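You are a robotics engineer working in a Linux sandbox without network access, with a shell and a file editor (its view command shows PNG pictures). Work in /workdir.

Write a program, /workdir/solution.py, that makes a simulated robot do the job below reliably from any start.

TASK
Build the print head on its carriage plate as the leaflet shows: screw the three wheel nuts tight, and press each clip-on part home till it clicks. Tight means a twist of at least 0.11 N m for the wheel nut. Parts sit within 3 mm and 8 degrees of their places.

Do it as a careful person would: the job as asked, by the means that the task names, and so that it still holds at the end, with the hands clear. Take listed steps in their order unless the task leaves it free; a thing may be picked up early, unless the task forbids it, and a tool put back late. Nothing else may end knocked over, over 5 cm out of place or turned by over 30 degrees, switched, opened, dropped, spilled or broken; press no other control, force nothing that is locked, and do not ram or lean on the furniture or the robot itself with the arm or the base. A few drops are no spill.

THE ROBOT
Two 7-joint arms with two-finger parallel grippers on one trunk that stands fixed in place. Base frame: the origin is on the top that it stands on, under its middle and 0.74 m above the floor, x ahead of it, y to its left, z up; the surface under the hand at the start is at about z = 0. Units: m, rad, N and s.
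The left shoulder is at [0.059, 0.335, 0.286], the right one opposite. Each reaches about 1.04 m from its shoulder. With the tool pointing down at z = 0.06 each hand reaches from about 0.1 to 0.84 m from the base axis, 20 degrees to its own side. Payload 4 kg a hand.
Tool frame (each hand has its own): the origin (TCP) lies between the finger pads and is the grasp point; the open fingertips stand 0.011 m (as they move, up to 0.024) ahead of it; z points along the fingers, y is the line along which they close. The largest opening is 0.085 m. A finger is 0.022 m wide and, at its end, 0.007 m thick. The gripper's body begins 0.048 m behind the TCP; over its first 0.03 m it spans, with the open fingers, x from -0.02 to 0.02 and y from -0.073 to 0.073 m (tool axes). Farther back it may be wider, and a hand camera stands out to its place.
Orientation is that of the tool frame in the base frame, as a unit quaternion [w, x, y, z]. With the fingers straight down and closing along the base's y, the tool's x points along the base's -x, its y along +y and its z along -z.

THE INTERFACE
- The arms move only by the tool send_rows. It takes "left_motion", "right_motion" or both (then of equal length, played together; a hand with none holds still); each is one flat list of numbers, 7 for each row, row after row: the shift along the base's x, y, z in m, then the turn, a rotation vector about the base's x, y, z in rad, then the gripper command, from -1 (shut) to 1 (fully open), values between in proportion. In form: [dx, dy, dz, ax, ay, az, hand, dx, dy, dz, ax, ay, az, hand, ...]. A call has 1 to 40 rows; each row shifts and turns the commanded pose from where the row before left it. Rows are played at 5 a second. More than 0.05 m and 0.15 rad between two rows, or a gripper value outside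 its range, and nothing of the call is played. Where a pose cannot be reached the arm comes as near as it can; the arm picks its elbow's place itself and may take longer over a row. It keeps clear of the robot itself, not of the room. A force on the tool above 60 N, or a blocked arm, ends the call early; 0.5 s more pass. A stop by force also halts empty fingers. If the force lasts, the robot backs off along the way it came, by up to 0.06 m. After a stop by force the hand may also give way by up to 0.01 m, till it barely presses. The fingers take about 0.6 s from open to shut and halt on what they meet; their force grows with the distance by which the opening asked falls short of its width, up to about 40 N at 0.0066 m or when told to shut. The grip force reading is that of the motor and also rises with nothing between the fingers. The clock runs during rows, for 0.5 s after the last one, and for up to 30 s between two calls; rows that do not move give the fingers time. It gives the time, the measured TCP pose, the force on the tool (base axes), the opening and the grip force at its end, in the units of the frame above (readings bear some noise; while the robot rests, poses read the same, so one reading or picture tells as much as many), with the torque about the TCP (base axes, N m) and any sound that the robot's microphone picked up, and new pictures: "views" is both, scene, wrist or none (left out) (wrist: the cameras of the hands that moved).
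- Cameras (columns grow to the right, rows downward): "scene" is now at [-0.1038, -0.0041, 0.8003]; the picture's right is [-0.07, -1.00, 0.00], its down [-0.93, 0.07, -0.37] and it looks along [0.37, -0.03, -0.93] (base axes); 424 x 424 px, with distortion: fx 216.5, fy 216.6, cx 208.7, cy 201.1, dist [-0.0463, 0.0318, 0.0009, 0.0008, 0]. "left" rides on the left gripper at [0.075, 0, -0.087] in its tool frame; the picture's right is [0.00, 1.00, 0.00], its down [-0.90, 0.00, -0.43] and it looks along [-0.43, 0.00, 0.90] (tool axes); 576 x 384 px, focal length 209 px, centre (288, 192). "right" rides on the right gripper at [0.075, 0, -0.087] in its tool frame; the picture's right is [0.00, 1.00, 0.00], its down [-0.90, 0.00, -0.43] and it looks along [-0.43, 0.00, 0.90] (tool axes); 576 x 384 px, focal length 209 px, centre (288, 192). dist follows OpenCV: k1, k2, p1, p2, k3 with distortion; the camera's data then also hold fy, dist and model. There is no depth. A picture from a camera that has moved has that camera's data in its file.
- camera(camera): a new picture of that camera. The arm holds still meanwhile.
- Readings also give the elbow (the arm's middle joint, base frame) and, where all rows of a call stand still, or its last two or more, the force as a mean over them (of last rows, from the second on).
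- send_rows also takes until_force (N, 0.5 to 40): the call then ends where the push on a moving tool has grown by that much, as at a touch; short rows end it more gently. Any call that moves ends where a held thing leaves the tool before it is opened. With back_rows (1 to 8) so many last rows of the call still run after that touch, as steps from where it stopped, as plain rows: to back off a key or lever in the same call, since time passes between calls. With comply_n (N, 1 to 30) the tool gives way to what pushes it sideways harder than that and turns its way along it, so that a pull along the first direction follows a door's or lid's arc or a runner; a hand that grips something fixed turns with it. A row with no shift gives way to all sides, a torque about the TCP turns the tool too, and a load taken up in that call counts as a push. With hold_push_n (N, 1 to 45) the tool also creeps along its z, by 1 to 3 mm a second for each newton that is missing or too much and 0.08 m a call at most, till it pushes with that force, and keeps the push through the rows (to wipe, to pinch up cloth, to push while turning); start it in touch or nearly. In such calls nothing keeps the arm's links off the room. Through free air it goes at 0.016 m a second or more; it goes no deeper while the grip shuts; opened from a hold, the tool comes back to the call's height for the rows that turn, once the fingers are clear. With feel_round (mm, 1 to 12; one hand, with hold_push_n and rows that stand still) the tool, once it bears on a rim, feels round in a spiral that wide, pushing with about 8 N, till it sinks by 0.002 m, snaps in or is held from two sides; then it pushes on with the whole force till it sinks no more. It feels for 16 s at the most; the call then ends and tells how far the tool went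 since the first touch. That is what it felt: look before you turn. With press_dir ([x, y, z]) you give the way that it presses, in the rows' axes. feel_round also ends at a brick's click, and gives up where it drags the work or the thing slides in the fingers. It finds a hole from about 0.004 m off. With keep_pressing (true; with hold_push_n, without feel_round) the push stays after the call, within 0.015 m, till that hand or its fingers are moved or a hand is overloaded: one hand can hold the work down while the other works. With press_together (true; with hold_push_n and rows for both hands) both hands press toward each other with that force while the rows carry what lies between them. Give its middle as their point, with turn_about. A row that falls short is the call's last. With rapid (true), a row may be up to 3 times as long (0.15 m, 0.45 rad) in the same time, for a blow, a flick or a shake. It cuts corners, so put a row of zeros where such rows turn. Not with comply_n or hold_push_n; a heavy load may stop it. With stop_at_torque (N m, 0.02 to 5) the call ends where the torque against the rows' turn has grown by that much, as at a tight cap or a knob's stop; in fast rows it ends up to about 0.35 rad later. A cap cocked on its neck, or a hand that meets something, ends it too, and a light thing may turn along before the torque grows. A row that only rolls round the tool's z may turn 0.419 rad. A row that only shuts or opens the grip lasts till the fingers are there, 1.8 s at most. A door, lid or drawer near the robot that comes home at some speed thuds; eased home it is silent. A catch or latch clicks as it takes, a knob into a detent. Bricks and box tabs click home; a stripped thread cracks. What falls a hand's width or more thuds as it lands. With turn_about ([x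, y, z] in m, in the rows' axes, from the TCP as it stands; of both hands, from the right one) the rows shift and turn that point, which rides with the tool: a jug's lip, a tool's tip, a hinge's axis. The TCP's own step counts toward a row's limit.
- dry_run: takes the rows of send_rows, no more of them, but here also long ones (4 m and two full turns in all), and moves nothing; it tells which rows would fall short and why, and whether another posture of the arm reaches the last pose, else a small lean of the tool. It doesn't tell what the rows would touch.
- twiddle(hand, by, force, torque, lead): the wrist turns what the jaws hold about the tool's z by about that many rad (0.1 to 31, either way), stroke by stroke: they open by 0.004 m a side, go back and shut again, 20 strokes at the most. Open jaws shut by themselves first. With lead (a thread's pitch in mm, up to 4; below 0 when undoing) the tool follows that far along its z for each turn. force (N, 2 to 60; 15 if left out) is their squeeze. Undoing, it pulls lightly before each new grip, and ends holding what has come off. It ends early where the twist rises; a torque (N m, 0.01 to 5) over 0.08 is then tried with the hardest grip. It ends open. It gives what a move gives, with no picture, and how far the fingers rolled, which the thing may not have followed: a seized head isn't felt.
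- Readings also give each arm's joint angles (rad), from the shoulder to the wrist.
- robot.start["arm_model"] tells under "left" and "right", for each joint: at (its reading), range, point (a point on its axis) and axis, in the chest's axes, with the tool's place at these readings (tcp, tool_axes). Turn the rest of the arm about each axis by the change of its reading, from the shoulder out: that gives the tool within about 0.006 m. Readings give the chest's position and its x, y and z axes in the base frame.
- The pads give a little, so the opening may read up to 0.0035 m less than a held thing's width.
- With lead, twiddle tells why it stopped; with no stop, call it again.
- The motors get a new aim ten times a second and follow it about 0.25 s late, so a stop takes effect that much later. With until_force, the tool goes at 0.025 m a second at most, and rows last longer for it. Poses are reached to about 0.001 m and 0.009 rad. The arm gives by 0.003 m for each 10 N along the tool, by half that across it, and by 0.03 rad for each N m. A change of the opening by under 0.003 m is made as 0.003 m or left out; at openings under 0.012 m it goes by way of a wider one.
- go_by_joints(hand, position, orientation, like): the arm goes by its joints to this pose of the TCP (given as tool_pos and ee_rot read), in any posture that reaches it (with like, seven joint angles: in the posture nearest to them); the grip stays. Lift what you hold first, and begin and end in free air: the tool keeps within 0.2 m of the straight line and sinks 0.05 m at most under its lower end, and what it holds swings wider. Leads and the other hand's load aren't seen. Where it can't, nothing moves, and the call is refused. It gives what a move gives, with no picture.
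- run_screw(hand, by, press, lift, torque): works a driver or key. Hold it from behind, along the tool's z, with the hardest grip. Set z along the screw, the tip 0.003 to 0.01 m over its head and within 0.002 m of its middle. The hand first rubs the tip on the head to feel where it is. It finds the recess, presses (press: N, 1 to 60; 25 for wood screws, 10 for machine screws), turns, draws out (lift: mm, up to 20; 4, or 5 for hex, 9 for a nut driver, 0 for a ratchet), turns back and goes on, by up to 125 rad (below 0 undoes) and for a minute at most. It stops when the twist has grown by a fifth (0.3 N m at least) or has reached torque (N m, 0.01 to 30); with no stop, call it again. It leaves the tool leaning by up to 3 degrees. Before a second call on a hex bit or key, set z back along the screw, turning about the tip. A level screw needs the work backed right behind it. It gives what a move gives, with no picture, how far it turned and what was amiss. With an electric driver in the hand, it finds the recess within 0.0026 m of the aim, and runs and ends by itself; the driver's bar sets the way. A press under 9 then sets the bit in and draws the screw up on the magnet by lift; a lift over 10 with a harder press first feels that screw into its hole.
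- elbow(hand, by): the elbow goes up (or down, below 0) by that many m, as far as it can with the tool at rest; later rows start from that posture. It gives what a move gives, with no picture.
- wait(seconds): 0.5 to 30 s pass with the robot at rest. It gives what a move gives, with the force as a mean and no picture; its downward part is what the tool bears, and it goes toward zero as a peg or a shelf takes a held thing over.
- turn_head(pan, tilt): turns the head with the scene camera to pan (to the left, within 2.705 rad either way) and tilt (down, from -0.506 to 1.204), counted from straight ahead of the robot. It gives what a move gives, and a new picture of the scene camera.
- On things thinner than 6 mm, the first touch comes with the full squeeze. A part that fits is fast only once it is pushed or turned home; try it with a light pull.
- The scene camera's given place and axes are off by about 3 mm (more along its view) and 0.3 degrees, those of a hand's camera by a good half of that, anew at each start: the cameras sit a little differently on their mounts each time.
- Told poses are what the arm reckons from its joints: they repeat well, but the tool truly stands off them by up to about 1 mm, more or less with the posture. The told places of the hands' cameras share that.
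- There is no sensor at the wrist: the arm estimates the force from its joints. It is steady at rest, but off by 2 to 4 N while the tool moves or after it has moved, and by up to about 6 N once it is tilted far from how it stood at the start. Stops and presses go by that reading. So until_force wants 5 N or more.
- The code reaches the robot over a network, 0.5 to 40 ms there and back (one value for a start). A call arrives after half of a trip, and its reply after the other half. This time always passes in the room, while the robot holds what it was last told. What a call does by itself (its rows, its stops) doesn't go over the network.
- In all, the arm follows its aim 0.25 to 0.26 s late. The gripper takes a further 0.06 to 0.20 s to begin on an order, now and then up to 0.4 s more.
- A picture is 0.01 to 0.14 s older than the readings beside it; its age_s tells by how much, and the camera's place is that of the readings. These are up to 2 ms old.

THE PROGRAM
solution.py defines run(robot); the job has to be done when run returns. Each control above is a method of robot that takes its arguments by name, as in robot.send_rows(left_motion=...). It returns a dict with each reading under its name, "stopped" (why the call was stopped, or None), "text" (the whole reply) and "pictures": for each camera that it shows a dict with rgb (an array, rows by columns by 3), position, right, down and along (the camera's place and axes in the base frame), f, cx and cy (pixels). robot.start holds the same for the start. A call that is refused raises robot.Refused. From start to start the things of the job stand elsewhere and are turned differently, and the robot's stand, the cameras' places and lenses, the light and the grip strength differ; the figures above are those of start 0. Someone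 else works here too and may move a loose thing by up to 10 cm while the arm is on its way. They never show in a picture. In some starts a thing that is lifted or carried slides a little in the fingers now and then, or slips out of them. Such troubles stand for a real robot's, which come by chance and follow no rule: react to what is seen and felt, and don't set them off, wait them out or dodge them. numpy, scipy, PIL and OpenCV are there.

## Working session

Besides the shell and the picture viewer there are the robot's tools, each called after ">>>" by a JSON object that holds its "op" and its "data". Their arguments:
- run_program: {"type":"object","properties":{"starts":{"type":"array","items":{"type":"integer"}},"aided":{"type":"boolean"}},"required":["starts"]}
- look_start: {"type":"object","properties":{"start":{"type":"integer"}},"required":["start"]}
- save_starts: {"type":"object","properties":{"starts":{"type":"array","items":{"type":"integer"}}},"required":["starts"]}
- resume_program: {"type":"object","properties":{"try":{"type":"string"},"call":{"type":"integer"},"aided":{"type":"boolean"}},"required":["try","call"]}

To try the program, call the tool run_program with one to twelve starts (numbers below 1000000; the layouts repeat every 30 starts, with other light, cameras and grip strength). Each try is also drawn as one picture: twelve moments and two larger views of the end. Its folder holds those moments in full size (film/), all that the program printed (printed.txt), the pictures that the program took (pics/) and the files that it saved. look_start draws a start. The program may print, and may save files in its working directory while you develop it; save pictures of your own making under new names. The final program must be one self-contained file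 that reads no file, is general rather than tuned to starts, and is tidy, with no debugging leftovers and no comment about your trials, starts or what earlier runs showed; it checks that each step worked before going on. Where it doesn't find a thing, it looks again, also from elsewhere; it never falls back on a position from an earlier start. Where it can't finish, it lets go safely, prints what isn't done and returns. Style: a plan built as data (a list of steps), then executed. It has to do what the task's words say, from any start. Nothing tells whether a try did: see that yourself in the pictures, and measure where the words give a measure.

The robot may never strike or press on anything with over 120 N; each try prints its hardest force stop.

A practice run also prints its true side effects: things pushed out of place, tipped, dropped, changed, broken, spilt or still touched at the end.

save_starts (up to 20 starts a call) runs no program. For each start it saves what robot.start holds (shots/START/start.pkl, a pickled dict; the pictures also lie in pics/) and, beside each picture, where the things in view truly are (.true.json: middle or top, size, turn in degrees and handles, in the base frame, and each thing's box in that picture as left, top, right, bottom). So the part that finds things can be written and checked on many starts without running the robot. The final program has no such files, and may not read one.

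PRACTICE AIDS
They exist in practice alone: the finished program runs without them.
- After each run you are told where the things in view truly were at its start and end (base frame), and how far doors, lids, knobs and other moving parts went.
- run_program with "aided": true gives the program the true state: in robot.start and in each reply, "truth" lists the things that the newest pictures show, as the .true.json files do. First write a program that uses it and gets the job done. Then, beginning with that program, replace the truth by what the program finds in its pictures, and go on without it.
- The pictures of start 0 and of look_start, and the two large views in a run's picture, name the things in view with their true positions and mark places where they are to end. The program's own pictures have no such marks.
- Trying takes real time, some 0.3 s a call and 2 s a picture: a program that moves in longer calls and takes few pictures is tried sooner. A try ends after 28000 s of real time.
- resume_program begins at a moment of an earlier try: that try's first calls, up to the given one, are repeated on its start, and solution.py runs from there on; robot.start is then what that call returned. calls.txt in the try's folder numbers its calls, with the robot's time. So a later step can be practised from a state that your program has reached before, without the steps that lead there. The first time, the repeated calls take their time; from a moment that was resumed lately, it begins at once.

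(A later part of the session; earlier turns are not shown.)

```bash
cd /workdir; cat src/a_geom.py src/b_parts.py
```

```text
"""Builds the print head on its carriage plate, in the order of the leaflet.

Lengths of shapes are given in mm, everything else in m and rad. A part's own frame is the one it has
on the finished plate: x to the right, y towards the wheels, z up, the origin under its middle.
"""
from collections import namedtuple
from contextlib import suppress
from dataclasses import dataclass
from functools import cached_property, lru_cache, partial
from itertools import product

import cv2
import numpy as np
from scipy.optimize import linprog
from scipy.spatial import ConvexHull
from scipy.spatial.transform import Rotation

MM = 0.001
UP = np.array([0.0, 0.0, 1.0])


# ---------------------------------------------------------------- poses (4 x 4 matrices)

def turn(vector):
    return Rotation.from_rotvec(vector).as_matrix()


def turn_of(matrix):
    return Rotation.from_matrix(matrix[:3, :3]).as_rotvec()


def pose(place=(0, 0, 0), rotation=np.eye(3)):
    result = np.eye(4)
    result[:3, :3], result[:3, 3] = rotation, place
    return result


def spin(x=0.0, y=0.0, z=0.0):
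    return pose(rotation=turn([x, y, z]))


def shift(x=0.0, y=0.0, z=0.0):
    return pose((x, y, z))


def inverse(frame):
    return pose(-frame[:3, :3].T @ frame[:3, 3], frame[:3, :3].T)


def apply(frame, points):
    return np.asarray(points) @ frame[:3, :3].T + frame[:3, 3]


def twisted(frame, twist):
    """The frame after a small shift and turn, both in its own axes."""
    return frame @ pose(twist[:3], turn(twist[3:]))


def twist_between(first, second):
    step = inverse(first) @ second
    return np.r_[step[:3, 3], turn_of(step)]


def norm(vector):
    return np.linalg.norm(vector, axis=-1)


def unit(vector):
    return vector / (norm(vector)[..., None] + 1e-12)


def wrap(angle):
    return (angle + np.pi) % (2 * np.pi) - np.pi


# ---------------------------------------------------------------- shapes made of convex pieces

Piece = namedtuple("Piece", "corners paint")
Mark = namedtuple("Mark", "line normal paint", defaults=[None])     # a line on a face; with a paint, a patch


def box(x0, x1, y0, y1, z0, z1, paint):
    return Piece(MM * np.array([(x, y, z) for x in (x0, x1) for y in (y0, y1) for z in (z0, z1)]), paint)


def prism(outline, z0, z1, paint):
    return Piece(MM * np.array([(x, y, z) for x, y in outline for z in (z0, z1)]), paint)


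def circle(radius, z, at=(0, 0)):
    angles = np.linspace(0, 2 * np.pi, 25)
    return np.c_[at[0] + 1.005 * radius * np.cos(angles), at[1] + 1.005 * radius * np.sin(angles), np.full(25, z)]


def lathe(profile, paint, at=(0, 0)):
    """A round piece about z, from (radius, z) pairs."""
    return Piece(MM * np.vstack([circle(radius, z, at)[:-1] for radius, z in profile]), paint)


def lathe_y(profile, height, paint):
    """A round piece about a line along y, from (radius, y) pairs."""
    return Piece(lathe(profile, paint).corners[:, [0, 2, 1]] + MM * height * UP, paint)


def ring(radius, z, paint=None):
    """A round mark on a part's top or, at z = 0, on its underside."""
    return Mark(MM * circle(radius, z), UP if z else -UP, paint)


def oblong(x, y, z, paint=None):
    return Mark(MM * np.array([(-x, -y, z), (x, -y, z), (x, y, z), (-x, y, z), (-x, -y, z)]), UP if z else -UP, paint)


class Solid:
    """Convex pieces that can hide things and be bumped into."""

    def __init__(self, pieces):
        self.pieces = pieces
        self.hulls = [ConvexHull(piece.corners) for piece in pieces]
        faces = [hull.equations[np.unique(hull.equations.round(5) + 0.0, axis=0, return_index=True)[1]]
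                 for hull in self.hulls]
        self.planes = np.vstack(faces)
        self.firsts = np.cumsum([0] + [len(face) for face in faces[:-1]])
        self.corners = np.vstack([piece.corners for piece in pieces])
        self.middle = (self.corners.min(0) + self.corners.max(0)) / 2
        self.radius = norm(self.corners - self.middle).max()

    def gaps(self, points):
        """Distance of each point from each piece, below zero inside it."""
        return np.maximum.reduceat(points @ self.planes[:, :3].T + self.planes[:, 3], self.firsts, axis=1)

    def hides(self, points, eye, grown=-0.12 * MM):
        """Which points have a piece between them and the eye."""
        height = points @ self.planes[:, :3].T + self.planes[:, 3] - grown
        slope = (eye - points) @ self.planes[:, :3].T
        crossing = -height / np.where(np.abs(slope) < 1e-12, 1e-12, slope)
        enter = np.maximum.reduceat(np.where(slope <= -1e-12, crossing, 0), self.firsts, axis=1)
        leave = np.minimum.reduceat(np.where(slope > -1e-12, crossing, 1), self.firsts, axis=1)
        return (np.maximum(enter, 0) < np.minimum(leave, 1)).any(1)


class Shape(Solid):
    """A solid with sample points on its edges and faces, to lay over pictures."""

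    def __init__(self, pieces, marks=(), spacing=1.3 * MM):
        super().__init__(pieces)
        self.marks = marks
        self.paints = np.array([piece.paint for piece in pieces])
        edges = [edge for index in range(len(pieces)) for edge in self._edges_of(index)]
        edges += [(a, b, mark.normal, mark.normal, -1) for mark in marks for a, b in zip(mark.line, mark.line[1:])]
        rows = []
        for a, b, left, right, index in edges:
            count = max(1, round(norm(b - a) / spacing))
            rows += [np.r_[a + (b - a) * (k + 0.5) / count, unit(b - a), left, right, index, norm(b - a) / count]
                     for k in range(count)]
        rows = np.array(rows)
        owner = rows[:, 12].astype(int)
        alike = (self.paints[None] == self.paints[owner][:, None]) & (np.arange(len(pieces)) != owner[:, None])
        buried = (self.gaps(rows[:, :3]) < np.where(alike, 0.05 * MM, -0.1 * MM)).any(1) & (owner >= 0)
        rows, self.owner = rows[~buried], owner[~buried]
        self.points, self.along, self.left, self.right = (rows[:, k:k + 3] for k in (0, 3, 6, 9))
        self.length = rows[:, 13]
        self.rounded = ((self.left * self.right).sum(1) > 0.94) & (self.owner >= 0)
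        self.cloud = np.vstack([self.points[::2], self._skin(2.5 * spacing)])

    def _edges_of(self, index):
        hull = self.hulls[index]
        for face, (corners, neighbours) in enumerate(zip(hull.simplices, hull.neighbors)):
            for opposite, other in enumerate(neighbours):
                left, right = hull.equations[face, :3], hull.equations[other, :3]
                if other > face and left @ right < 0.9995:
                    a, b = hull.points[np.delete(corners, opposite)]
                    yield a, b, left, right, index

    def _skin(self, spacing):
        """Points spread evenly over the outer faces."""
        triangles = np.vstack([hull.points[hull.simplices] for hull in self.hulls])
        normals = np.vstack([hull.equations[:, :3] for hull in self.hulls])
        sides = triangles[:, 1:] - triangles[:, :1]
        total = np.cumsum(norm(np.cross(sides[:, 0], sides[:, 1])) / 2)
        chosen = np.searchsorted(total, np.arange(spacing ** 2 / 2, total[-1], spacing ** 2))
        weights = np.arange(len(chosen))[:, None] * np.array([0.75488, 0.56984]) % 1
        weights = np.where(weights.sum(1, keepdims=True) > 1, 1 - weights, weights)
        points = triangles[chosen, 0] + np.einsum("nk,nkd->nd", weights, sides[chosen])
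        return points[self.gaps(points + 0.1 * MM * normals[chosen]).min(1) > 0]


# ---------------------------------------------------------------- the parts, the board and the hand

# Where a part can be taken: the point between the pads, the axis they close along, the width there,
# and how far past the point the fingertips should reach.
Handle = namedtuple("Handle", "point axis width depth")


def handle(point, axis, width, depth=3):
    return Handle(MM * np.array(point, float), np.eye(3)["xyz".index(axis)], MM * width, MM * depth)


@dataclass(eq=False)
class Kind:
    name: str
    paint: str                  # the one to look for
    shape: Shape
    handles: list
    turns: int = 1              # how many turns about z leave it the same; 0 if it is round
    two_sided: bool = False     # whether it is the same upside down
    puzzling: bool = False      # whether only the pocket in its underside tells its sides apart

    @cached_property
    def painted(self):
        return np.vstack([piece.corners for piece in self.shape.pieces if piece.paint == self.paint])


def both_sides(x0, x1, *rest):
    return [box(x0, x1, *rest), box(-x1, -x0, *rest)]


SPACER = Kind("spacer", "red", Shape(
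    [lathe([(6, 0), (6, 10)], "red")], [ring(3.5, 10, "hollow"), ring(3.5, 0, "hollow")], 1.0 * MM),
    [handle((0, 0, 5), "x", 12)], turns=0, two_sided=True)
WHEEL = Kind("wheel", "black", Shape(
    [lathe([(9.5, 0), (12, 2.5), (12, 7.5), (9.5, 10)], "black")],
    [ring(radius, z, paint) for z in (0, 10) for radius, paint in ((8.3, "metal"), (2.9, "any"))]),
    [handle((0, 0, 5), "x", 24)], turns=0, two_sided=True)
NUT = Kind("nut", "blue", Shape(
    [lathe([(10.3, 6), (10.3, 14)], "blue"), lathe([(6, 0), (6, 6)], "blue")], [ring(2.6, 14, "hollow"), ring(3.5, 0, "hollow")]),
    [handle((0, 0, 10), "x", 20.6, 4)], turns=0)
SADDLE = Kind("saddle", "green", Shape(
    [box(-13.5, 13.5, -30, 27, 0, 7, "green"), box(-18, 18, -30, -25.2, 0, 7, "green"),
     box(-18, 18, 12.2, 27, 0, 7, "green"), *both_sides(10, 13.5, -11.5, 10, 6, 12, "green"),
     *both_sides(6.7, 13.7, 17.1, 22.1, 6, 31.6, "green")]),
    [handle((0, -1, 6), "x", 27), handle((0, -1.5, 3.5), "y", 57), handle((0, -18, 3.5), "z", 7)])
HOT_END = Kind("hot end", "red", Shape(
    [lathe_y([(11, -11), (11, 13.1)], 11, "metal"), lathe_y([(7.9, 13.1), (7.9, 18.5)], 11, "metal"),
     lathe_y([(6, 18.5), (6, 24.6)], 11, "metal"), lathe_y([(7.9, 24.6), (7.9, 28.7)], 11, "metal"),
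     box(-7.8, 7.8, -25.3, -14.8, 1, 17.7, "red"), lathe_y([(3.5, -25.3), (3.5, -28.5), (0.7, -31.2)], 11, "any")]),
    [handle((0, 1, 11), "x", 22), handle((0, -1.25, 11), "y", 59.9), handle((0, 1, 11), "z", 22)])
CLAMP = Kind("clamp", "orange", Shape(
    [box(-16.8, 16.8, -5.5, 5.5, 0, 11, "orange")], [oblong(14.3, 3.1, 0, "hollow")]),
    [handle((0, 0, 5.5), "x", 33.6, 2.5), handle((0, 0, 5.5), "y", 11, 1), handle((0, 0, 5.5), "z", 11)],
    turns=2, puzzling=True)
SHROUD = Kind("shroud", "white", Shape(
    [*both_sides(14.2, 18.2, -18.2, 18.2, 0, 31, "white"), box(-18.2, 18.2, -18.2, 18.2, 31, 37.5, "white")],
    [oblong(16, 16, 37.5), ring(13, 35.5, "any")]),
    [handle((0, 0, 28), "x", 36.4, 5), handle((0, 0, 33), "y", 36.4)], turns=2)
FAN = Kind("fan", "black", Shape(
    [box(-15, 15, -15, 15, 0, 10, "black")], [ring(6.5, 10, "orange")]),
    [handle((0, 0, 7), "x", 30, 2.5), handle((0, 0, 5), "z", 10)], turns=4)
GUARD = Kind("guard", "yellow", Shape(
    [box(-17.8, 17.8, -17.8, 17.8, 0, 8.7, "yellow")]),
    [handle((0, 0, 5), "x", 35.6, 2.5), handle((0, 0, 4.35), "z", 8.7)], turns=4)
BLOWER = Kind("blower", "teal", Shape(
    [box(-15, 15, -15, 15, 0, 13, "black"),
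     prism([(-13.5, -15), (8, -15), (-18.2, -32), (-23.8, -29.2)], 0, 9.6, "teal")], [ring(5.7, 13, "metal")]),
    [handle((12, 0, 6.5), "y", 30), handle((0, 0, 6.5), "x", 30), handle((0, 0, 6.5), "z", 13)])
PROBE = Kind("probe", "purple", Shape(
    [box(-7, 7, -14, 14, 0, 15, "purple"), lathe_y([(5, -14), (5, -20), (3.1, -24)], 8, "white"),
     lathe_y([(0.8, -24), (0.8, -32)], 8, "any")], [oblong(4.3, 9.3, 0, "hollow")]),
    [handle((0, 0, 7.5), "x", 14, -1), handle((0, 0, 7.5), "z", 15), handle((0, -19, 8), "x", 10, 2)], puzzling=True)
BELT_GRIP = Kind("belt grip", "grey", Shape(
    [box(-9, 9, -7.5, 7.5, 0, 9, "grey"), box(-9, 9, -7.5, -1, 9, 15, "grey"), box(-9, 9, 1, 7.5, 9, 15, "grey")],
    [oblong(9, 1, 15, "any"), oblong(5.3, 4.3, 0, "hollow")]),
    [handle((0, 0, 6), "y", 15, 2), handle((0, 0, 6), "x", 18, 2), handle((0, 0, 7.5), "z", 15)], turns=2)

# The board's frame has its origin in the middle of the plate's top, which lies this high over the table.
PLATE_TOP = 0.013
PLATE_HALF = (71.5, 75.5)
STUDS = [(-35, 58), (35, 58), (0, 18)]
STUD_HEIGHT = 32.5
BOSSES = [(-56, 16, 4.75, 3.75), (56, 16, 4.75, 3.75), (-50, -40, 3.75, 8.75), (50, -40, 6.75, 8.75),
          (0, -34, 4.75, 13.75)]


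def plate_shape():
    """Studs, bosses and those stretches of the plate's rim that its jig leaves free."""
    x, y = PLATE_HALF
    stretches = [[(a * x, b * 15, 0), (a * x, b * 55, 0)] for a in (1, -1) for b in (1, -1)]
    stretches += [[(b * 15, a * y, 0), (b * 52, a * y, 0)] for a in (1, -1) for b in (1, -1)]
    pieces = [box(u - w, u + w, v - d, v + d, 0, 3, "black") for u, v, w, d in BOSSES]
    pieces += [lathe([(2.5, 0), (2.5, STUD_HEIGHT)], "metal", at) for at in STUDS]
    return Shape(pieces, [Mark(MM * np.array(line), UP) for line in stretches], 1.8 * MM)


PLATE = plate_shape()
BOARD = Shape([box(-360, 360, -110, 170, -13, -4, "wood"), box(-72, 72, -76, 76, -4, 0, "metal"),
               box(-360, 360, -110, -104, -4, 0, "wood"), box(-360, 360, 164, 170, -4, 0, "wood"),
               *both_sides(354, 360, -110, 170, -4, 0, "wood"), box(-351, -229, 155, 163, -4, 21, "wood"),
               box(-78, 78, -82, 82, -4, -0.5, "grey")], spacing=3 * MM)
LEAFLET_FOOT, LEAFLET_LEAN = 0.2, 0.53       # it stands behind the board and leans back


def fingertip(opening):
    """How far the fingertips stand ahead of the TCP; they swing on links."""
    return np.sqrt(0.05715 ** 2 - (opening / 2 - 0.0049) ** 2) - 0.032


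WRIST = [lathe([(60, -370), (60, -250), (48, -85)], "hand"), box(30, 92, -17, 17, -122, -78, "hand")]


def hand_pieces(opening):
    tip, half = fingertip(opening) / MM, opening / 2 / MM
    pieces = [box(-22, 22, -45, 45, -85, -48, "hand")]
    pad = [(7.5, 0), (11, 3.5), (11, 38), (-11, 38), (-11, 3.5), (-7.5, 0)]
    back = [(6.5, 6), (11, 6), (12.7, 10), (12.7, 40), (6.5, 40)]
    heel = [(6.5, 38), (16, 38), (35, 47), (42, 65), (6.5, 48)]
    knuckle = [(half - 1, tip - 40), (half + 12, tip - 39), (half + 40, tip - 65), (66, -70), (6, -62)]
    for side in (1, -1):
        corners = [[(x, half + y, tip - z) for x, z in pad for y in (0, 6.7)],
                   *([(x, half + y, tip - z) for x in (-8, 8) for y, z in link] for link in (back, heel)),
                   [(x, y, z) for x in (-19.5, 19.5) for y, z in knuckle]]
        pieces += [Piece(MM * np.multiply(points, (1, side, 1)), "hand") for points in corners]
    return pieces


@lru_cache(maxsize=None)
def hand_solid(millimetres, with_wrist=False):
    return Solid(hand_pieces(millimetres * MM) + WRIST * with_wrist)


COLUMN = Solid([lathe([(50, 0), (50, 330)], "robot"), lathe([(62, 0), (62, 12)], "robot")])     # under an arm or the head


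# ---------------------------------------------------------------- the plan: the leaflet's steps

# The seat is in mm on the plate. A part is lined up `hover` mm over it, and has found its way in once it is
# under `entry` mm.
Step = namedtuple("Step", "action kind seat hover entry", defaults=[9, 2.2])

PLAN = [*(Step("lay", SPACER, (*stud, 0), hover=36, entry=29) for stud in STUDS),
        *(Step("lay", WHEEL, (*stud, 10), hover=26, entry=19) for stud in STUDS),
        *(Step("screw", NUT, (*stud, 20.5), hover=16, entry=8) for stud in STUDS),
        Step("clip", SADDLE, (0, -36.7, 0)),
        Step("lay", HOT_END, (0, -38.6, 7), hover=26),
        Step("clip", CLAMP, (0, -17.1, 27.4)),
        Step("clip", SHROUD, (0, -43, 0), hover=26),
        Step("clip", FAN, (0, -43, 34)),
        Step("clip", GUARD, (0, -43, 38.3)),
        Step("clip", BLOWER, (50, -40, 0)),
        Step("clip", PROBE, (-50, -40, 0)),
        Step("clip", BELT_GRIP, (-56, 16, 0)),
        Step("clip", BELT_GRIP, (56, 16, 0))]


def seat_of(step, board):
    return board @ pose(MM * np.array(step.seat))
```

```bash
cd /workdir; cat src/c_fit.py src/d_find.py
```

```text
# ---------------------------------------------------------------- laying shapes over pictures

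Edges = namedtuple("Edges", "points found across weight")


class View:
    """One picture of a hand's camera, with what stood in the way when it was taken."""

    def __init__(self, picture, arm):
        self.arm, self.tool = arm, arm.tool
        axes = np.array([picture["right"], picture["down"], picture["along"]]).T
        self.told = pose(picture["position"], Rotation.from_matrix(axes).as_matrix())
        self.focal, self.centre = picture["f"], np.array([picture["cx"], picture["cy"]]) - 0.5
        self.rgb = picture["rgb"]
        self.image = cv2.GaussianBlur(self.rgb.astype(np.float32), (0, 0), 0.6)
        self.size = np.array(self.rgb.shape[1::-1])
        self.blinds = [(hand_solid(round(arm.opening / MM)), self.tool)] + [(COLUMN, foot) for foot in arm.feet]

    @property
    def camera(self):
        return self.told @ self.arm.trim

    @cached_property
    def layers(self):
        return Layers(self)

    def project(self, points):
        local = apply(inverse(self.camera), points)
        return local[..., :2] / np.maximum(local[..., 2:], 0.005) * self.focal + self.centre

    def ray(self, pixels):
        flat = (np.asarray(pixels) - self.centre) / self.focal
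        return np.concatenate([flat, np.ones_like(flat[..., :1])], axis=-1) @ self.camera[:3, :3].T

    def on_level(self, pixels, height):
        eye, ray = self.camera[:3, 3], self.ray(pixels)
        return eye + ray * ((height - eye[2]) / np.minimum(ray[..., 2], -1e-3))[..., None]

    def sample(self, pixels, image=None):
        pixels = np.asarray(pixels, np.float32)
        return cv2.remap(self.image if image is None else image, pixels[..., 0], pixels[..., 1], cv2.INTER_LINEAR,
                         borderMode=cv2.BORDER_REPLICATE)

    def shows(self, points, others=()):
        """Which points are in the frame and hidden neither by the hand nor by the other solids."""
        pixels, eye = self.project(points), self.camera[:3, 3]
        shown = ((pixels > 4) & (pixels < self.size - 5)).all(1)
        for solid, frame in [*self.blinds, *others]:
            back = inverse(frame)
            local, source = apply(back, points), apply(back, eye)
            way = unit(source - local)
            near = shown & (norm(np.cross(solid.middle - local, way)) < solid.radius)
            if near.any():
                shown[near] = ~solid.hides(local[near], source, 0.6 * MM)
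        return shown

    def outline(self, shape, frame, others=()):
        """Indices of the shape's edge points that show, and whether each lies on a silhouette."""
        eye = apply(inverse(frame), self.camera[:3, 3])
        way = unit(eye - shape.points)
        left, right = (shape.left * way).sum(1), (shape.right * way).sum(1)
        silhouette = (left > 0) != (right > 0)
        chosen = np.flatnonzero(np.where(shape.rounded, silhouette, np.maximum(left, right) > 0.05))
        chosen = chosen[self.shows(apply(frame, shape.points[chosen]), others)]
        chosen = chosen[~shape.hides(shape.points[chosen], eye)]
        return chosen, silhouette[chosen]

    def edges(self, shape, frame, reach, others=()):
        """The picture's edges within so many pixels of the shape's."""
        chosen, silhouette = self.outline(shape, frame, others)
        if len(chosen) < 3:
            return Edges(np.zeros((0, 3)), np.zeros((0, 2)), np.zeros((0, 2)), np.zeros(0))
        points = shape.points[chosen]
        pixels = self.project(apply(frame, points))
        along = unit(self.project(apply(frame, points + 0.1 * MM * shape.along[chosen])) - pixels)
        across = along[:, ::-1] * [1, -1]
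        steps = np.arange(-reach - 1, reach + 1.01, 0.5)
        lines = pixels[:, None] + steps[:, None] * across[:, None]
        profile = sum(self.sample(lines + aside * along[:, None]) for aside in (-0.8, 0, 0.8)) / 3
        slope = norm(profile[:, 2:] - profile[:, :-2])
        before, here, after = slope[:, :-2], slope[:, 1:-1], slope[:, 2:]
        merit = np.minimum(here, 40 + 0.2 * here) * (here >= before) * (here > after)
        merit *= np.exp(-0.5 * (steps[2:-2] / (0.8 * reach)) ** 2)
        best = np.arange(len(chosen)), merit.argmax(1)
        bend = np.minimum(before[best] - 2 * here[best] + after[best], -1e-6)
        offset = steps[2:-2][best[1]] + 0.5 * np.clip(0.5 * (before[best] - after[best]) / bend, -0.5, 0.5)
        weight = np.clip((here[best] - 5) / 20, 0, 1) * (merit[best] > 0)
        weight *= np.minimum(shape.length[chosen] / (1.3 * MM), 1.5)

        # A crease that runs close beside another edge is blurred into it.
        apart = pixels[None] - pixels[:, None]
        sideways = np.abs((apart * across[:, None]).sum(2))
        beside = (np.abs((apart * along[:, None]).sum(2)) < 1.5) & (sideways > 0.5) & (np.abs(across @ across.T) > 0.8)
        weight *= np.where(silhouette, 1, np.clip((np.where(beside, sideways, 9).min(1) - 2.5) / 2, 0, 1))
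        return Edges(points, pixels + offset[:, None] * across, across, weight)


def spread(shifts, turns):
    """Standard deviations of a pose, from mm and degrees along or about x, y and z."""
    return np.r_[MM * np.broadcast_to(shifts, 3), np.radians(np.broadcast_to(turns, 3))]


def edge_equations(view, frame, edges, reach):
    """Weighted misses in pixels, and how a twist of the shape and one of the camera change them."""
    relative = inverse(view.camera) @ frame
    local = apply(relative, edges.points)
    flat = local[:, :2] / local[:, 2:]
    miss = ((flat * view.focal + view.centre - edges.found) * edges.across).sum(1)
    pull = np.c_[edges.across, -(edges.across * flat).sum(1)] * view.focal / local[:, 2:]
    own = pull @ relative[:3, :3]
    trust = np.sqrt(edges.weight / (1 + (miss / max(0.35, reach / 4)) ** 2)) / max(0.6, reach / 3)
    return (trust * miss, trust[:, None] * np.c_[own, np.cross(edges.points, own)],
            -trust[:, None] * np.c_[pull, np.cross(local, pull)])


def fit(views, shape, guess, doubt, reaches=(4, 3, 2, 1.5, 1.5), others=(), level=False):
    """The pose near the guess at which the shape's edges lie on those of the pictures.

    The doubt is along the shape's own axes or, with level, along the base's.
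    """
    frame = guess
    axes = np.kron(np.eye(2), guess[:3, :3] if level else np.eye(3)) / doubt[:, None]
    for reach in reaches:
        found = [view.edges(shape, frame, reach, others) for view in views]
        for _ in range(2):
            misses, slopes, _ = zip(*(edge_equations(view, frame, edges, reach) for view, edges in zip(views, found)))
            misses, slopes = np.concatenate([*misses, axes @ twist_between(guess, frame)]), np.vstack([*slopes, axes])
            frame = twisted(frame, -np.linalg.solve(slopes.T @ slopes, slopes.T @ misses))
    return frame


def agreement(views, shape, frame, others=()):
    """The share of the shape's edges that the pictures confirm, and how many edge points show."""
    hits = []
    for view in views:
        edges = view.edges(shape, frame, 2, others)
        miss = norm(view.project(apply(frame, edges.points)) - edges.found)
        hits.append(np.minimum(3 * edges.weight, 1) * np.exp(-0.5 * (miss / 0.6) ** 2))
    hits = np.concatenate(hits)
    return (hits.mean() if len(hits) else 0.0), len(hits)


def calibrate(views, guess, others=()):
    """Finds the plate, and with it how each hand's camera sits on its mount."""
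    arms = list(dict.fromkeys(view.arm for view in views))
    doubts = np.concatenate([spread((20, 20, 0.01), (0.05, 0.05, 10))] + [spread(3, 0.4)] * len(arms))
    frame = guess
    for reach in (7, 5, 4, 3, 2, 2, 1.5, 1.5):
        found = [view.edges(PLATE, frame, reach, others) for view in views]
        for _ in range(2):
            off = [twist_between(guess, frame)] + [twist_between(np.eye(4), arm.trim) for arm in arms]
            misses, slopes = [np.concatenate(off) / doubts], [np.diag(1 / doubts)]
            for view, edges in zip(views, found):
                miss, by_plate, by_camera = edge_equations(view, frame, edges, reach)
                misses.append(miss)
                slopes.append(np.hstack([by_plate] + [by_camera * (arm is view.arm) for arm in arms]))
            misses, slopes = np.concatenate(misses), np.vstack(slopes)
            step = -np.linalg.solve(slopes.T @ slopes, slopes.T @ misses).reshape(-1, 6)
            frame = twisted(frame, step[0])
            for arm, twist in zip(arms, step[1:]):
                arm.trim = twisted(arm.trim, twist)
    return frame


# ---------------------------------------------------------------- finding things by their paints and outlines

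# Ranges of hue (degrees), saturation and brightness (1 is the table's).
PAINTS = {"red": (-16, 17, 0.34, 2, 0.2, 9), "orange": (17, 35, 0.53, 2, 0.45, 9), "yellow": (37, 60, 0.52, 2, 0.5, 9),
          "green": (65, 135, 0.3, 2, 0.15, 9), "teal": (125, 193, 0.22, 2, 0.2, 9), "blue": (194, 235, 0.22, 2, 0.25, 9),
          "purple": (255, 340, 0.25, 2, 0.05, 9), "wood": (20, 62, 0.15, 0.6, 0.7, 9), "black": (-99, 399, -1, 2, -1, 0.68),
          "white": (-99, 399, -1, 0.27, 0.7, 9), "metal": (-99, 399, -1, 0.33, 0.4, 9), "grey": (-99, 399, -1, 0.2, 0.72, 1.5),
          "shade": (-99, 399, -1, 0.55, -1, 0.75)}
SIDE_PAINTS = {"grey": "shade"}
PATCH_COLOURS = np.array([(0, 0, 0), (1, 1, 0), (1, 0, 1), (0, 1, 1), (1, 0, 0), (0, 1, 0), (0, 0, 1), (1, 1, 1)] * 2, np.float32)


def table_colour(views):
    pixels = np.concatenate([view.image[:220:4, ::4].reshape(-1, 3) for view in views])
    top = pixels.max(1)
    return np.median(pixels[(top - pixels.min(1) < 0.22 * top) & (top > 50) & (top < 235)], axis=0)


def edge_field(image):
    """Strength and direction of an image's edges, as vectors at the double angle."""
    across, down = (cv2.Sobel(image, cv2.CV_32F, *order, scale=1 / 8) for order in ((1, 0), (0, 1)))
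    total = np.ones((1, 3), np.float32)
    return cv2.merge([cv2.transform(across * across - down * down, total), cv2.transform(2 * across * down, total)])


def fill(image, pixels, value):
    cv2.fillConvexPoly(image, cv2.convexHull(np.round(16 * pixels).astype(np.int32)), value, shift=4)


class Layers:
    """What the search reads from a picture: where it is clear of the hand, its edges and its paints."""

    def __init__(self, view):
        self.view, self.paints = view, {}
        self.hsv = cv2.cvtColor(view.image / view.arm.table_colour, cv2.COLOR_RGB2HSV)
        self.clear = np.pad(np.ones(view.size[::-1] - 4, np.float32), 2)
        for solid, frame in view.blinds:
            for piece in solid.pieces:
                corners = apply(frame, piece.corners)
                if apply(inverse(view.camera), corners)[:, 2].min() > 0.005:
                    fill(self.clear, view.project(corners), 0)
        self.clear = cv2.erode(self.clear, np.ones((3, 3)))
        edges = edge_field(np.log(view.image + 40))
        self.edges = cv2.split(edges * (self.clear / (norm(edges) + 0.055 ** 2))[..., None])

    def paint(self, name):
        if name not in self.paints:
            ranges, share = np.reshape(PAINTS[name], (3, 2)).tolist(), self.clear
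            hue, *others = cv2.split(self.hsv)
            hue = hue - 360 * (hue > 340 + ranges[0][1]).astype(np.float32) if name == "red" else hue
            for values, (low, high), softness in zip([hue, *others], ranges, (6, 0.12, 0.2)):
                share = share * np.clip(np.minimum(values - low, high - values) / softness + 0.5, 0, 1)
            self.paints[name] = share
        return self.paints[name]


def patches(view, shape, frame):
    """The shape as the view would show it, from far to near: pixels around each patch, its paint, if it is lit."""
    eye, up, found = apply(inverse(frame), view.camera[:3, 3]), frame[2, :3], []
    for hull, paint in sorted(zip(shape.hulls, shape.paints), key=lambda pair: -norm(pair[0].points.mean(0) - eye)):
        pixels = view.project(apply(frame, hull.points))
        lit = (hull.equations[:, :3] @ up > 0.8) & (hull.equations @ np.r_[eye, 1] > 0)
        found.append((pixels, SIDE_PAINTS.get(paint, paint), False))
        if lit.any() and np.ptp(hull.equations[lit, :3], axis=0).max() < 0.1:
            found.append((pixels[hull.simplices[lit].ravel()], paint, True))
    return found + [(view.project(apply(frame, mark.line)), mark.paint, True) for mark in shape.marks
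                    if mark.paint and mark.normal @ (eye - mark.line[0]) > 0]


def likeness(view, kind, frame, reach=1):
    """How well the picture shows the part there, give or take so many pixels: a score up to 1, the part's
    clear area in pixels, and the best shift."""
    layers, drawn = view.layers, patches(view, kind.shape, frame)
    pixels = np.vstack([patch[0] for patch in drawn])
    corner, size = np.floor(pixels.min(0)) - 4, np.ceil(np.ptp(pixels, axis=0)).astype(int) + 10
    if size.max() > 250 or (corner + size < 0).any() or (corner > view.size).any():
        return 0.0, 0.0, np.zeros(2)

    def window(layer, margin):
        return cv2.getRectSubPix(layer, tuple((size + 2 * margin).tolist()), tuple(corner + (size - 1) / 2))

    def mean_over(layer, weights):
        return cv2.matchTemplate(window(layer, reach), weights, cv2.TM_CCORR) / (np.abs(weights).sum() + 1e-6)

    looks, stencil = list(dict.fromkeys(patch[1:] for patch in drawn)), np.zeros(size[::-1], np.uint8)
    for patch in drawn:
        fill(stencil, patch[0] - corner, looks.index(patch[1:]) + 1)
    clear = window(layers.clear, 0)
    area = float(clear[stencil > 0].sum())
    if area < 0.45 * np.count_nonzero(stencil):
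        return 0.0, 0.0, np.zeros(2)

    logs, weights = 0, 0
    for paint in {paint for paint, _ in looks} - {"any", "hollow"}:
        mask = clear * np.array([False] + [paint == other for other, _ in looks])[stencil]
        logs = logs + np.sqrt(mask.sum()) * np.log(0.1 + 0.9 * mean_over(layers.paint(paint), mask).clip(0))
        weights += np.sqrt(mask.sum())
    score = np.exp(logs / (weights + 1e-6))
    if kind.paint not in ("grey", "white"):
        near, far = (cv2.dilate(stencil, np.ones((width, width))) > 0 for width in (3, 9))
        score *= 1 - 0.8 * mean_over(layers.paint(kind.paint), clear * (far & ~near))
    lines = edge_field(cv2.GaussianBlur(PATCH_COLOURS[stencil], (0, 0), 0.6)) * clear[..., None]
    score *= np.clip(sum(mean_over(layers.edges[k], lines[..., k].copy()) * np.abs(lines[..., k]).sum() for k in (0, 1))
                     / (norm(lines).sum() + 1e-6), 0, 1)
    _, best, _, where = cv2.minMaxLoc(score)
    return best, area, np.array(where) - reach


def hollow_evidence(view, mark, frame):
    """From 1, if a dark hollow shows where the mark has it, to -1, if that face is plain; 0 if it is out of sight."""
    middle = mark.line[:-1].mean(0)
    rim = np.vstack([mark.line[1:], (mark.line[1:] + mark.line[:-1]) / 2]) - middle
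    inner, outer = apply(frame, middle + 0.4 * rim), apply(frame, middle + rim + 1.4 * MM * unit(rim))
    way = view.camera[:3, 3] - inner[0]
    facing = unit(way) @ frame[:3, :3] @ mark.normal
    if facing < 0.28 or norm(way) > 0.35 or not view.shows(outer).all():
        return 0.0
    dark, light = (np.percentile(view.sample(view.project(points)[None]).max(2), share) + 5
                   for points, share in ((inner, 60), (outer, 35)))
    return min(1, 2 * facing) * np.clip(np.log(light / dark) / 0.15 - 1, -1, 1)


def score_of(views, kind, frame):
    """How well the pictures together show the part there."""
    scores, areas, _ = zip(*(likeness(view, kind, frame) for view in views))
    return np.average(scores, weights=np.add(areas, 1e-6))


def level_grid(step):
    """Points on the table top, as far as the arms reach."""
    x, y = np.meshgrid(np.arange(0, 0.62, step), np.arange(-0.6, 0.6, step), indexing="ij")
    return np.dstack([x, y, np.full_like(x, PLATE_TOP)])


def find_board(views):
    """The rough frame of the wooden board with the pale plate on it, or None."""
    step = 4 * MM
    grid = level_grid(step)
    wood, seen = 0, 0
    for view in views:
        pixels, weight = view.project(grid), norm(grid - view.camera[:3, 3]) ** -3
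        wood = wood + weight * view.sample(pixels, view.layers.paint("wood"))
        seen = seen + weight * view.sample(pixels, view.layers.clear)
    wood = np.pad((2 * wood - seen) / (seen + 1), 60).astype(np.float32)
    offsets = step * np.dstack([*np.mgrid[-102:103, -102:103], np.zeros((205, 205))])
    found = []
    for yaw in np.radians(np.arange(0, 360, 3)):
        gaps = BOARD.gaps(offsets.reshape(-1, 3) @ turn(yaw * UP) - 4 * MM * UP)
        pattern = np.select([gaps[:, -1] < MM, gaps[:, 0] < MM, gaps[:, 0] < 20 * MM], [-3, 1, -2]).astype(np.float32)
        _, best, _, where = cv2.minMaxLoc(cv2.matchTemplate(wood, pattern.reshape(205, 205), cv2.TM_CCORR))
        found.append((best / np.abs(pattern).sum(), yaw, grid[0, 0] + step * np.array([where[1] + 42, where[0] + 42, 0])))
    score, yaw, place = max(found, key=lambda entry: entry[0])
    return pose(place) @ spin(z=yaw) if score > 0.5 else None


def ground(board, points):
    """The height of the board, or else of the table, under each point."""
    local, height = apply(inverse(board), points), np.zeros(len(points))
    for piece in BOARD.pieces:
        low, high = piece.corners.min(0) + 0.8 * MM, piece.corners.max(0) - 0.8 * MM * (1 - UP)
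        over = ((local[:, :2] > low[:2]) & (local[:, :2] < high[:2])).all(1)
        height[over] = np.maximum(height[over], PLATE_TOP + high[2])
    return height


def behind_leaflet(board, points):
    """How far each point lies behind the leaflet's face."""
    local = apply(inverse(board), points)
    return (local[..., 1] - LEAFLET_FOOT - LEAFLET_LEAN * points[..., 2]) / np.hypot(1, LEAFLET_LEAN)


def rests(kind):
    """Turns that lay a part on each of its different sides, the upright one first."""
    sides = [(0, 0), (0, 1)] + [(2, 0)] * (not kind.two_sided) + [(1, 0)] * (kind.turns in (1, 2))
    return [spin(x * np.pi / 2, y * np.pi / 2) for x, y in sides + [(-1, 0), (0, -1)] * (kind.turns == 1)]


def turned_about(frame, point, rotation):
    return pose(point) @ pose(rotation=rotation) @ pose(-point) @ frame


def laid_level(shape, frame, board):
    """The frame with its nearest axis upright, on the ground that most of the shape lies over."""
    axis = np.abs(frame[2, :3]).argmax()
    upward = frame[:3, axis] * np.sign(frame[2, axis])
    frame = turned_about(frame, apply(frame, shape.middle), turn(unit(np.cross(upward, UP)) * np.arccos(min(1, upward[2]))))
    height = np.percentile(ground(board, apply(frame, shape.cloud[::5])), 40, method="lower")
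    return shift(z=height - apply(frame, shape.corners)[:, 2].min()) @ frame


def settled(shape, frame, board):
    """The frame after the shape has sunk and tipped as far as the ground lets it."""
    points, middle = apply(frame, np.vstack([shape.corners, shape.cloud])), apply(frame, shape.middle)
    rise, x, y = linprog([1, 0, 0], -np.c_[np.ones(len(points)), (points - middle)[:, :2]],
                         points[:, 2] - ground(board, points), bounds=[(None, None), (-0.35, 0.35), (-0.35, 0.35)]).x
    return shift(z=rise) @ turned_about(frame, middle, turn([y, -x, 0]))


@dataclass(eq=False)
class Part:
    kind: Kind
    frame: np.ndarray
    score: float

    def __post_init__(self):
        if self.kind.two_sided and self.frame[2, 2] < -0.7:
            self.frame = self.frame @ turned_about(np.eye(4), self.kind.shape.middle, turn([np.pi, 0, 0]))

    @property
    def place(self):
        return apply(self.frame, self.kind.shape.middle)

    def overlaps(self, other):
        return other.kind.shape.gaps(apply(inverse(other.frame), self.place[None])).min() < 4 * MM or norm(self.place - other.place) < 9 * MM


def measured(views, kind, frame, board):
    """The part, fitted to the nearest pictures of it: lying level or, if that fits better, tipped."""
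    shape, place = kind.shape, apply(frame, kind.shape.middle)
    every = sorted((view for view in views if view.shows(apply(frame, shape.cloud[::9])).mean() > 0.6),
                   key=lambda view: norm(view.camera[:3, 3] - place))[:6]
    views = every[:3]
    if not views:
        return Part(kind, frame, 0.0)
    level = laid_level(shape, frame, board)
    level = fit(views, shape, level, spread((4, 4, 0.1), (0.1, 0.1, 8)), (3, 2, 1.5), level=True)
    options, tipped = [(level, 0.0)], settled(shape, level, board)
    if norm(twist_between(level, tipped) * [1, 1, 1, 0.03, 0.03, 0.03]) > 1.5 * MM:
        options += [(fit(views, shape, start, spread((4, 4, 2), 8), (5, 4, 3, 2, 1.5), level=True), 0.025)
                    for start in (frame, tipped)]
    score, frame = max(((score_of(views, kind, option) - oddness, option) for option, oddness in options), key=lambda entry: entry[0])
    hollows = sum(hollow_evidence(view, mark, frame) for view in every for mark in shape.marks if mark.paint == "hollow")
    return Part(kind, frame, score * (1 + 0.25 * np.clip(hollows, -1, 1) - 0.1 * (frame[2, 2] < 0.7)))


def seeds(views, kind, board):
    """Spots with the part's paint and with edges in several directions, as (view, pixel, point); first
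    those that most pictures agree on."""
    step, found, total, weights = 2.5 * MM, [], 0, 1e-3
    grid = level_grid(step) + (kind.painted[:, 2].mean() - 4 * MM) * UP
    width = np.sort(np.ptp(kind.painted, axis=0))[1] / 3 / step
    for view in views:
        pixels, layers = view.project(grid), view.layers
        clear, paint, edges, across, aslant = (
            cv2.GaussianBlur(view.sample(pixels, layer) * (behind_leaflet(board, grid) < 0), (0, 0), width)
            for layer in (layers.clear, layers.paint(kind.paint), np.hypot(*layers.edges), *layers.edges))
        strength = np.sqrt(paint) * (edges - np.hypot(across, aslant))
        weight = clear * np.minimum(1, 0.28 / norm(grid - view.camera[:3, 3])) ** 2
        highest = cv2.dilate(strength, np.ones((7, 7)))
        peaks = np.argwhere((strength >= highest) & (strength > 0.05) & (weight > 0.1))
        found += [(strength[at] * weight[at], at, view, pixels[at]) for at in map(tuple, peaks)]
        total, weights = total + weight * highest, weights + weight
    found.sort(key=lambda seed: -np.sqrt(seed[0]) * total[seed[1]] / weights[seed[1]])
    return [(view, pixel, grid[at]) for _, at, view, pixel in found]


def slope_under(board, point, radius):
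    """The turn that lays something this wide along the ground, as where it lies across the board's edge."""
    offsets = np.vstack([circle(share * radius, 0) for share in (0.3, 0.6, 0.9)])
    _, x, y = np.linalg.lstsq(np.c_[np.ones(len(offsets)), offsets[:, :2]], ground(board, point + offsets), rcond=None)[0]
    return np.clip([y, -x, 0], -0.3, 0.3)


def part_at(views, view, pixel, kind, board, enough=1.0):
    """The pose in which the part best explains the spot of paint at that pixel.

    Its other sides are not tried once one of them scores enough."""
    shape, painted, guesses = kind.shape, (kind.painted.min(0) + kind.painted.max(0)) / 2, []
    point = view.on_level(pixel, PLATE_TOP)
    reach = int(np.ceil((4 * MM + 0.4 * shape.radius) * view.focal / norm(point - view.camera[:3, 3])))
    slope = slope_under(board, point, shape.radius)
    for rest in rests(kind):
        rest = laid_level(shape, pose(point) @ rest @ pose(-painted), board)
        turns = kind.turns if abs(rest[2, 2]) > 0.7 else 1
        for tilt in [0 * slope] + [slope] * int(norm(slope) > 0.1 and shape.radius > 20 * MM):
            spot, tries = view.on_level(pixel, apply(rest, painted)[2] + 0.015 * norm(tilt)), []
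            for yaw in np.radians(range(0, 360 // turns if turns else 1, 12 if turns > 1 else 15)):
                frame = pose(spot, turn(tilt) @ turn(yaw * UP) @ rest[:3, :3]) @ pose(-painted)
                score, _, pixels = likeness(view, kind, frame, reach)
                tries.append((score, pose(view.on_level(pixel + pixels, spot[2]) - spot) @ frame))
            guesses += sorted(tries, key=lambda entry: -entry[0])[:3]
        best = max(score for score, _ in guesses)
        if best < 0.12 or best > enough:
            break
    parts = [measured(views, kind, frame, board) for score, frame in guesses if score > max(0.2, 0.8 * best)]
    return max(parts, key=lambda part: part.score, default=None)


SURE = 0.3      # the least score of a part that is really there


def search(views, kind, board, known, wanted, on_plate=False):
    """Up to so many parts of that kind which the pictures show besides the known ones."""
    tried, parts = [], []
    for view, pixel, point in seeds(views, kind, board):
        sure = [part for part in parts if part.score > SURE + 0.08]
        if len(sure) >= wanted or len(tried) >= 10 + 2 * wanted:
            break
        line = np.array([view.on_level(pixel, height) for height in np.arange(0.003, 0.06, 0.005)])
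        if (sum(norm(point - other) < 15 * MM for other in tried) > 1
                or not on_plate and BOARD.gaps(apply(inverse(board), line))[:, -1].min() < 3 * MM
                or any(part.kind.shape.gaps(apply(inverse(part.frame), line)).min() < MM for part in known + sure)):
            continue
        tried.append(point)
        part = part_at(views, view, pixel, kind, board, SURE + 0.12)
        if part and part.score > SURE and not any(part.overlaps(other) for other in known):
            ranked = sorted(parts + [part], key=lambda part: -part.score)
            parts = [part for k, part in enumerate(ranked) if not any(part.overlaps(other) for other in ranked[:k])]
    return parts[:wanted]
```

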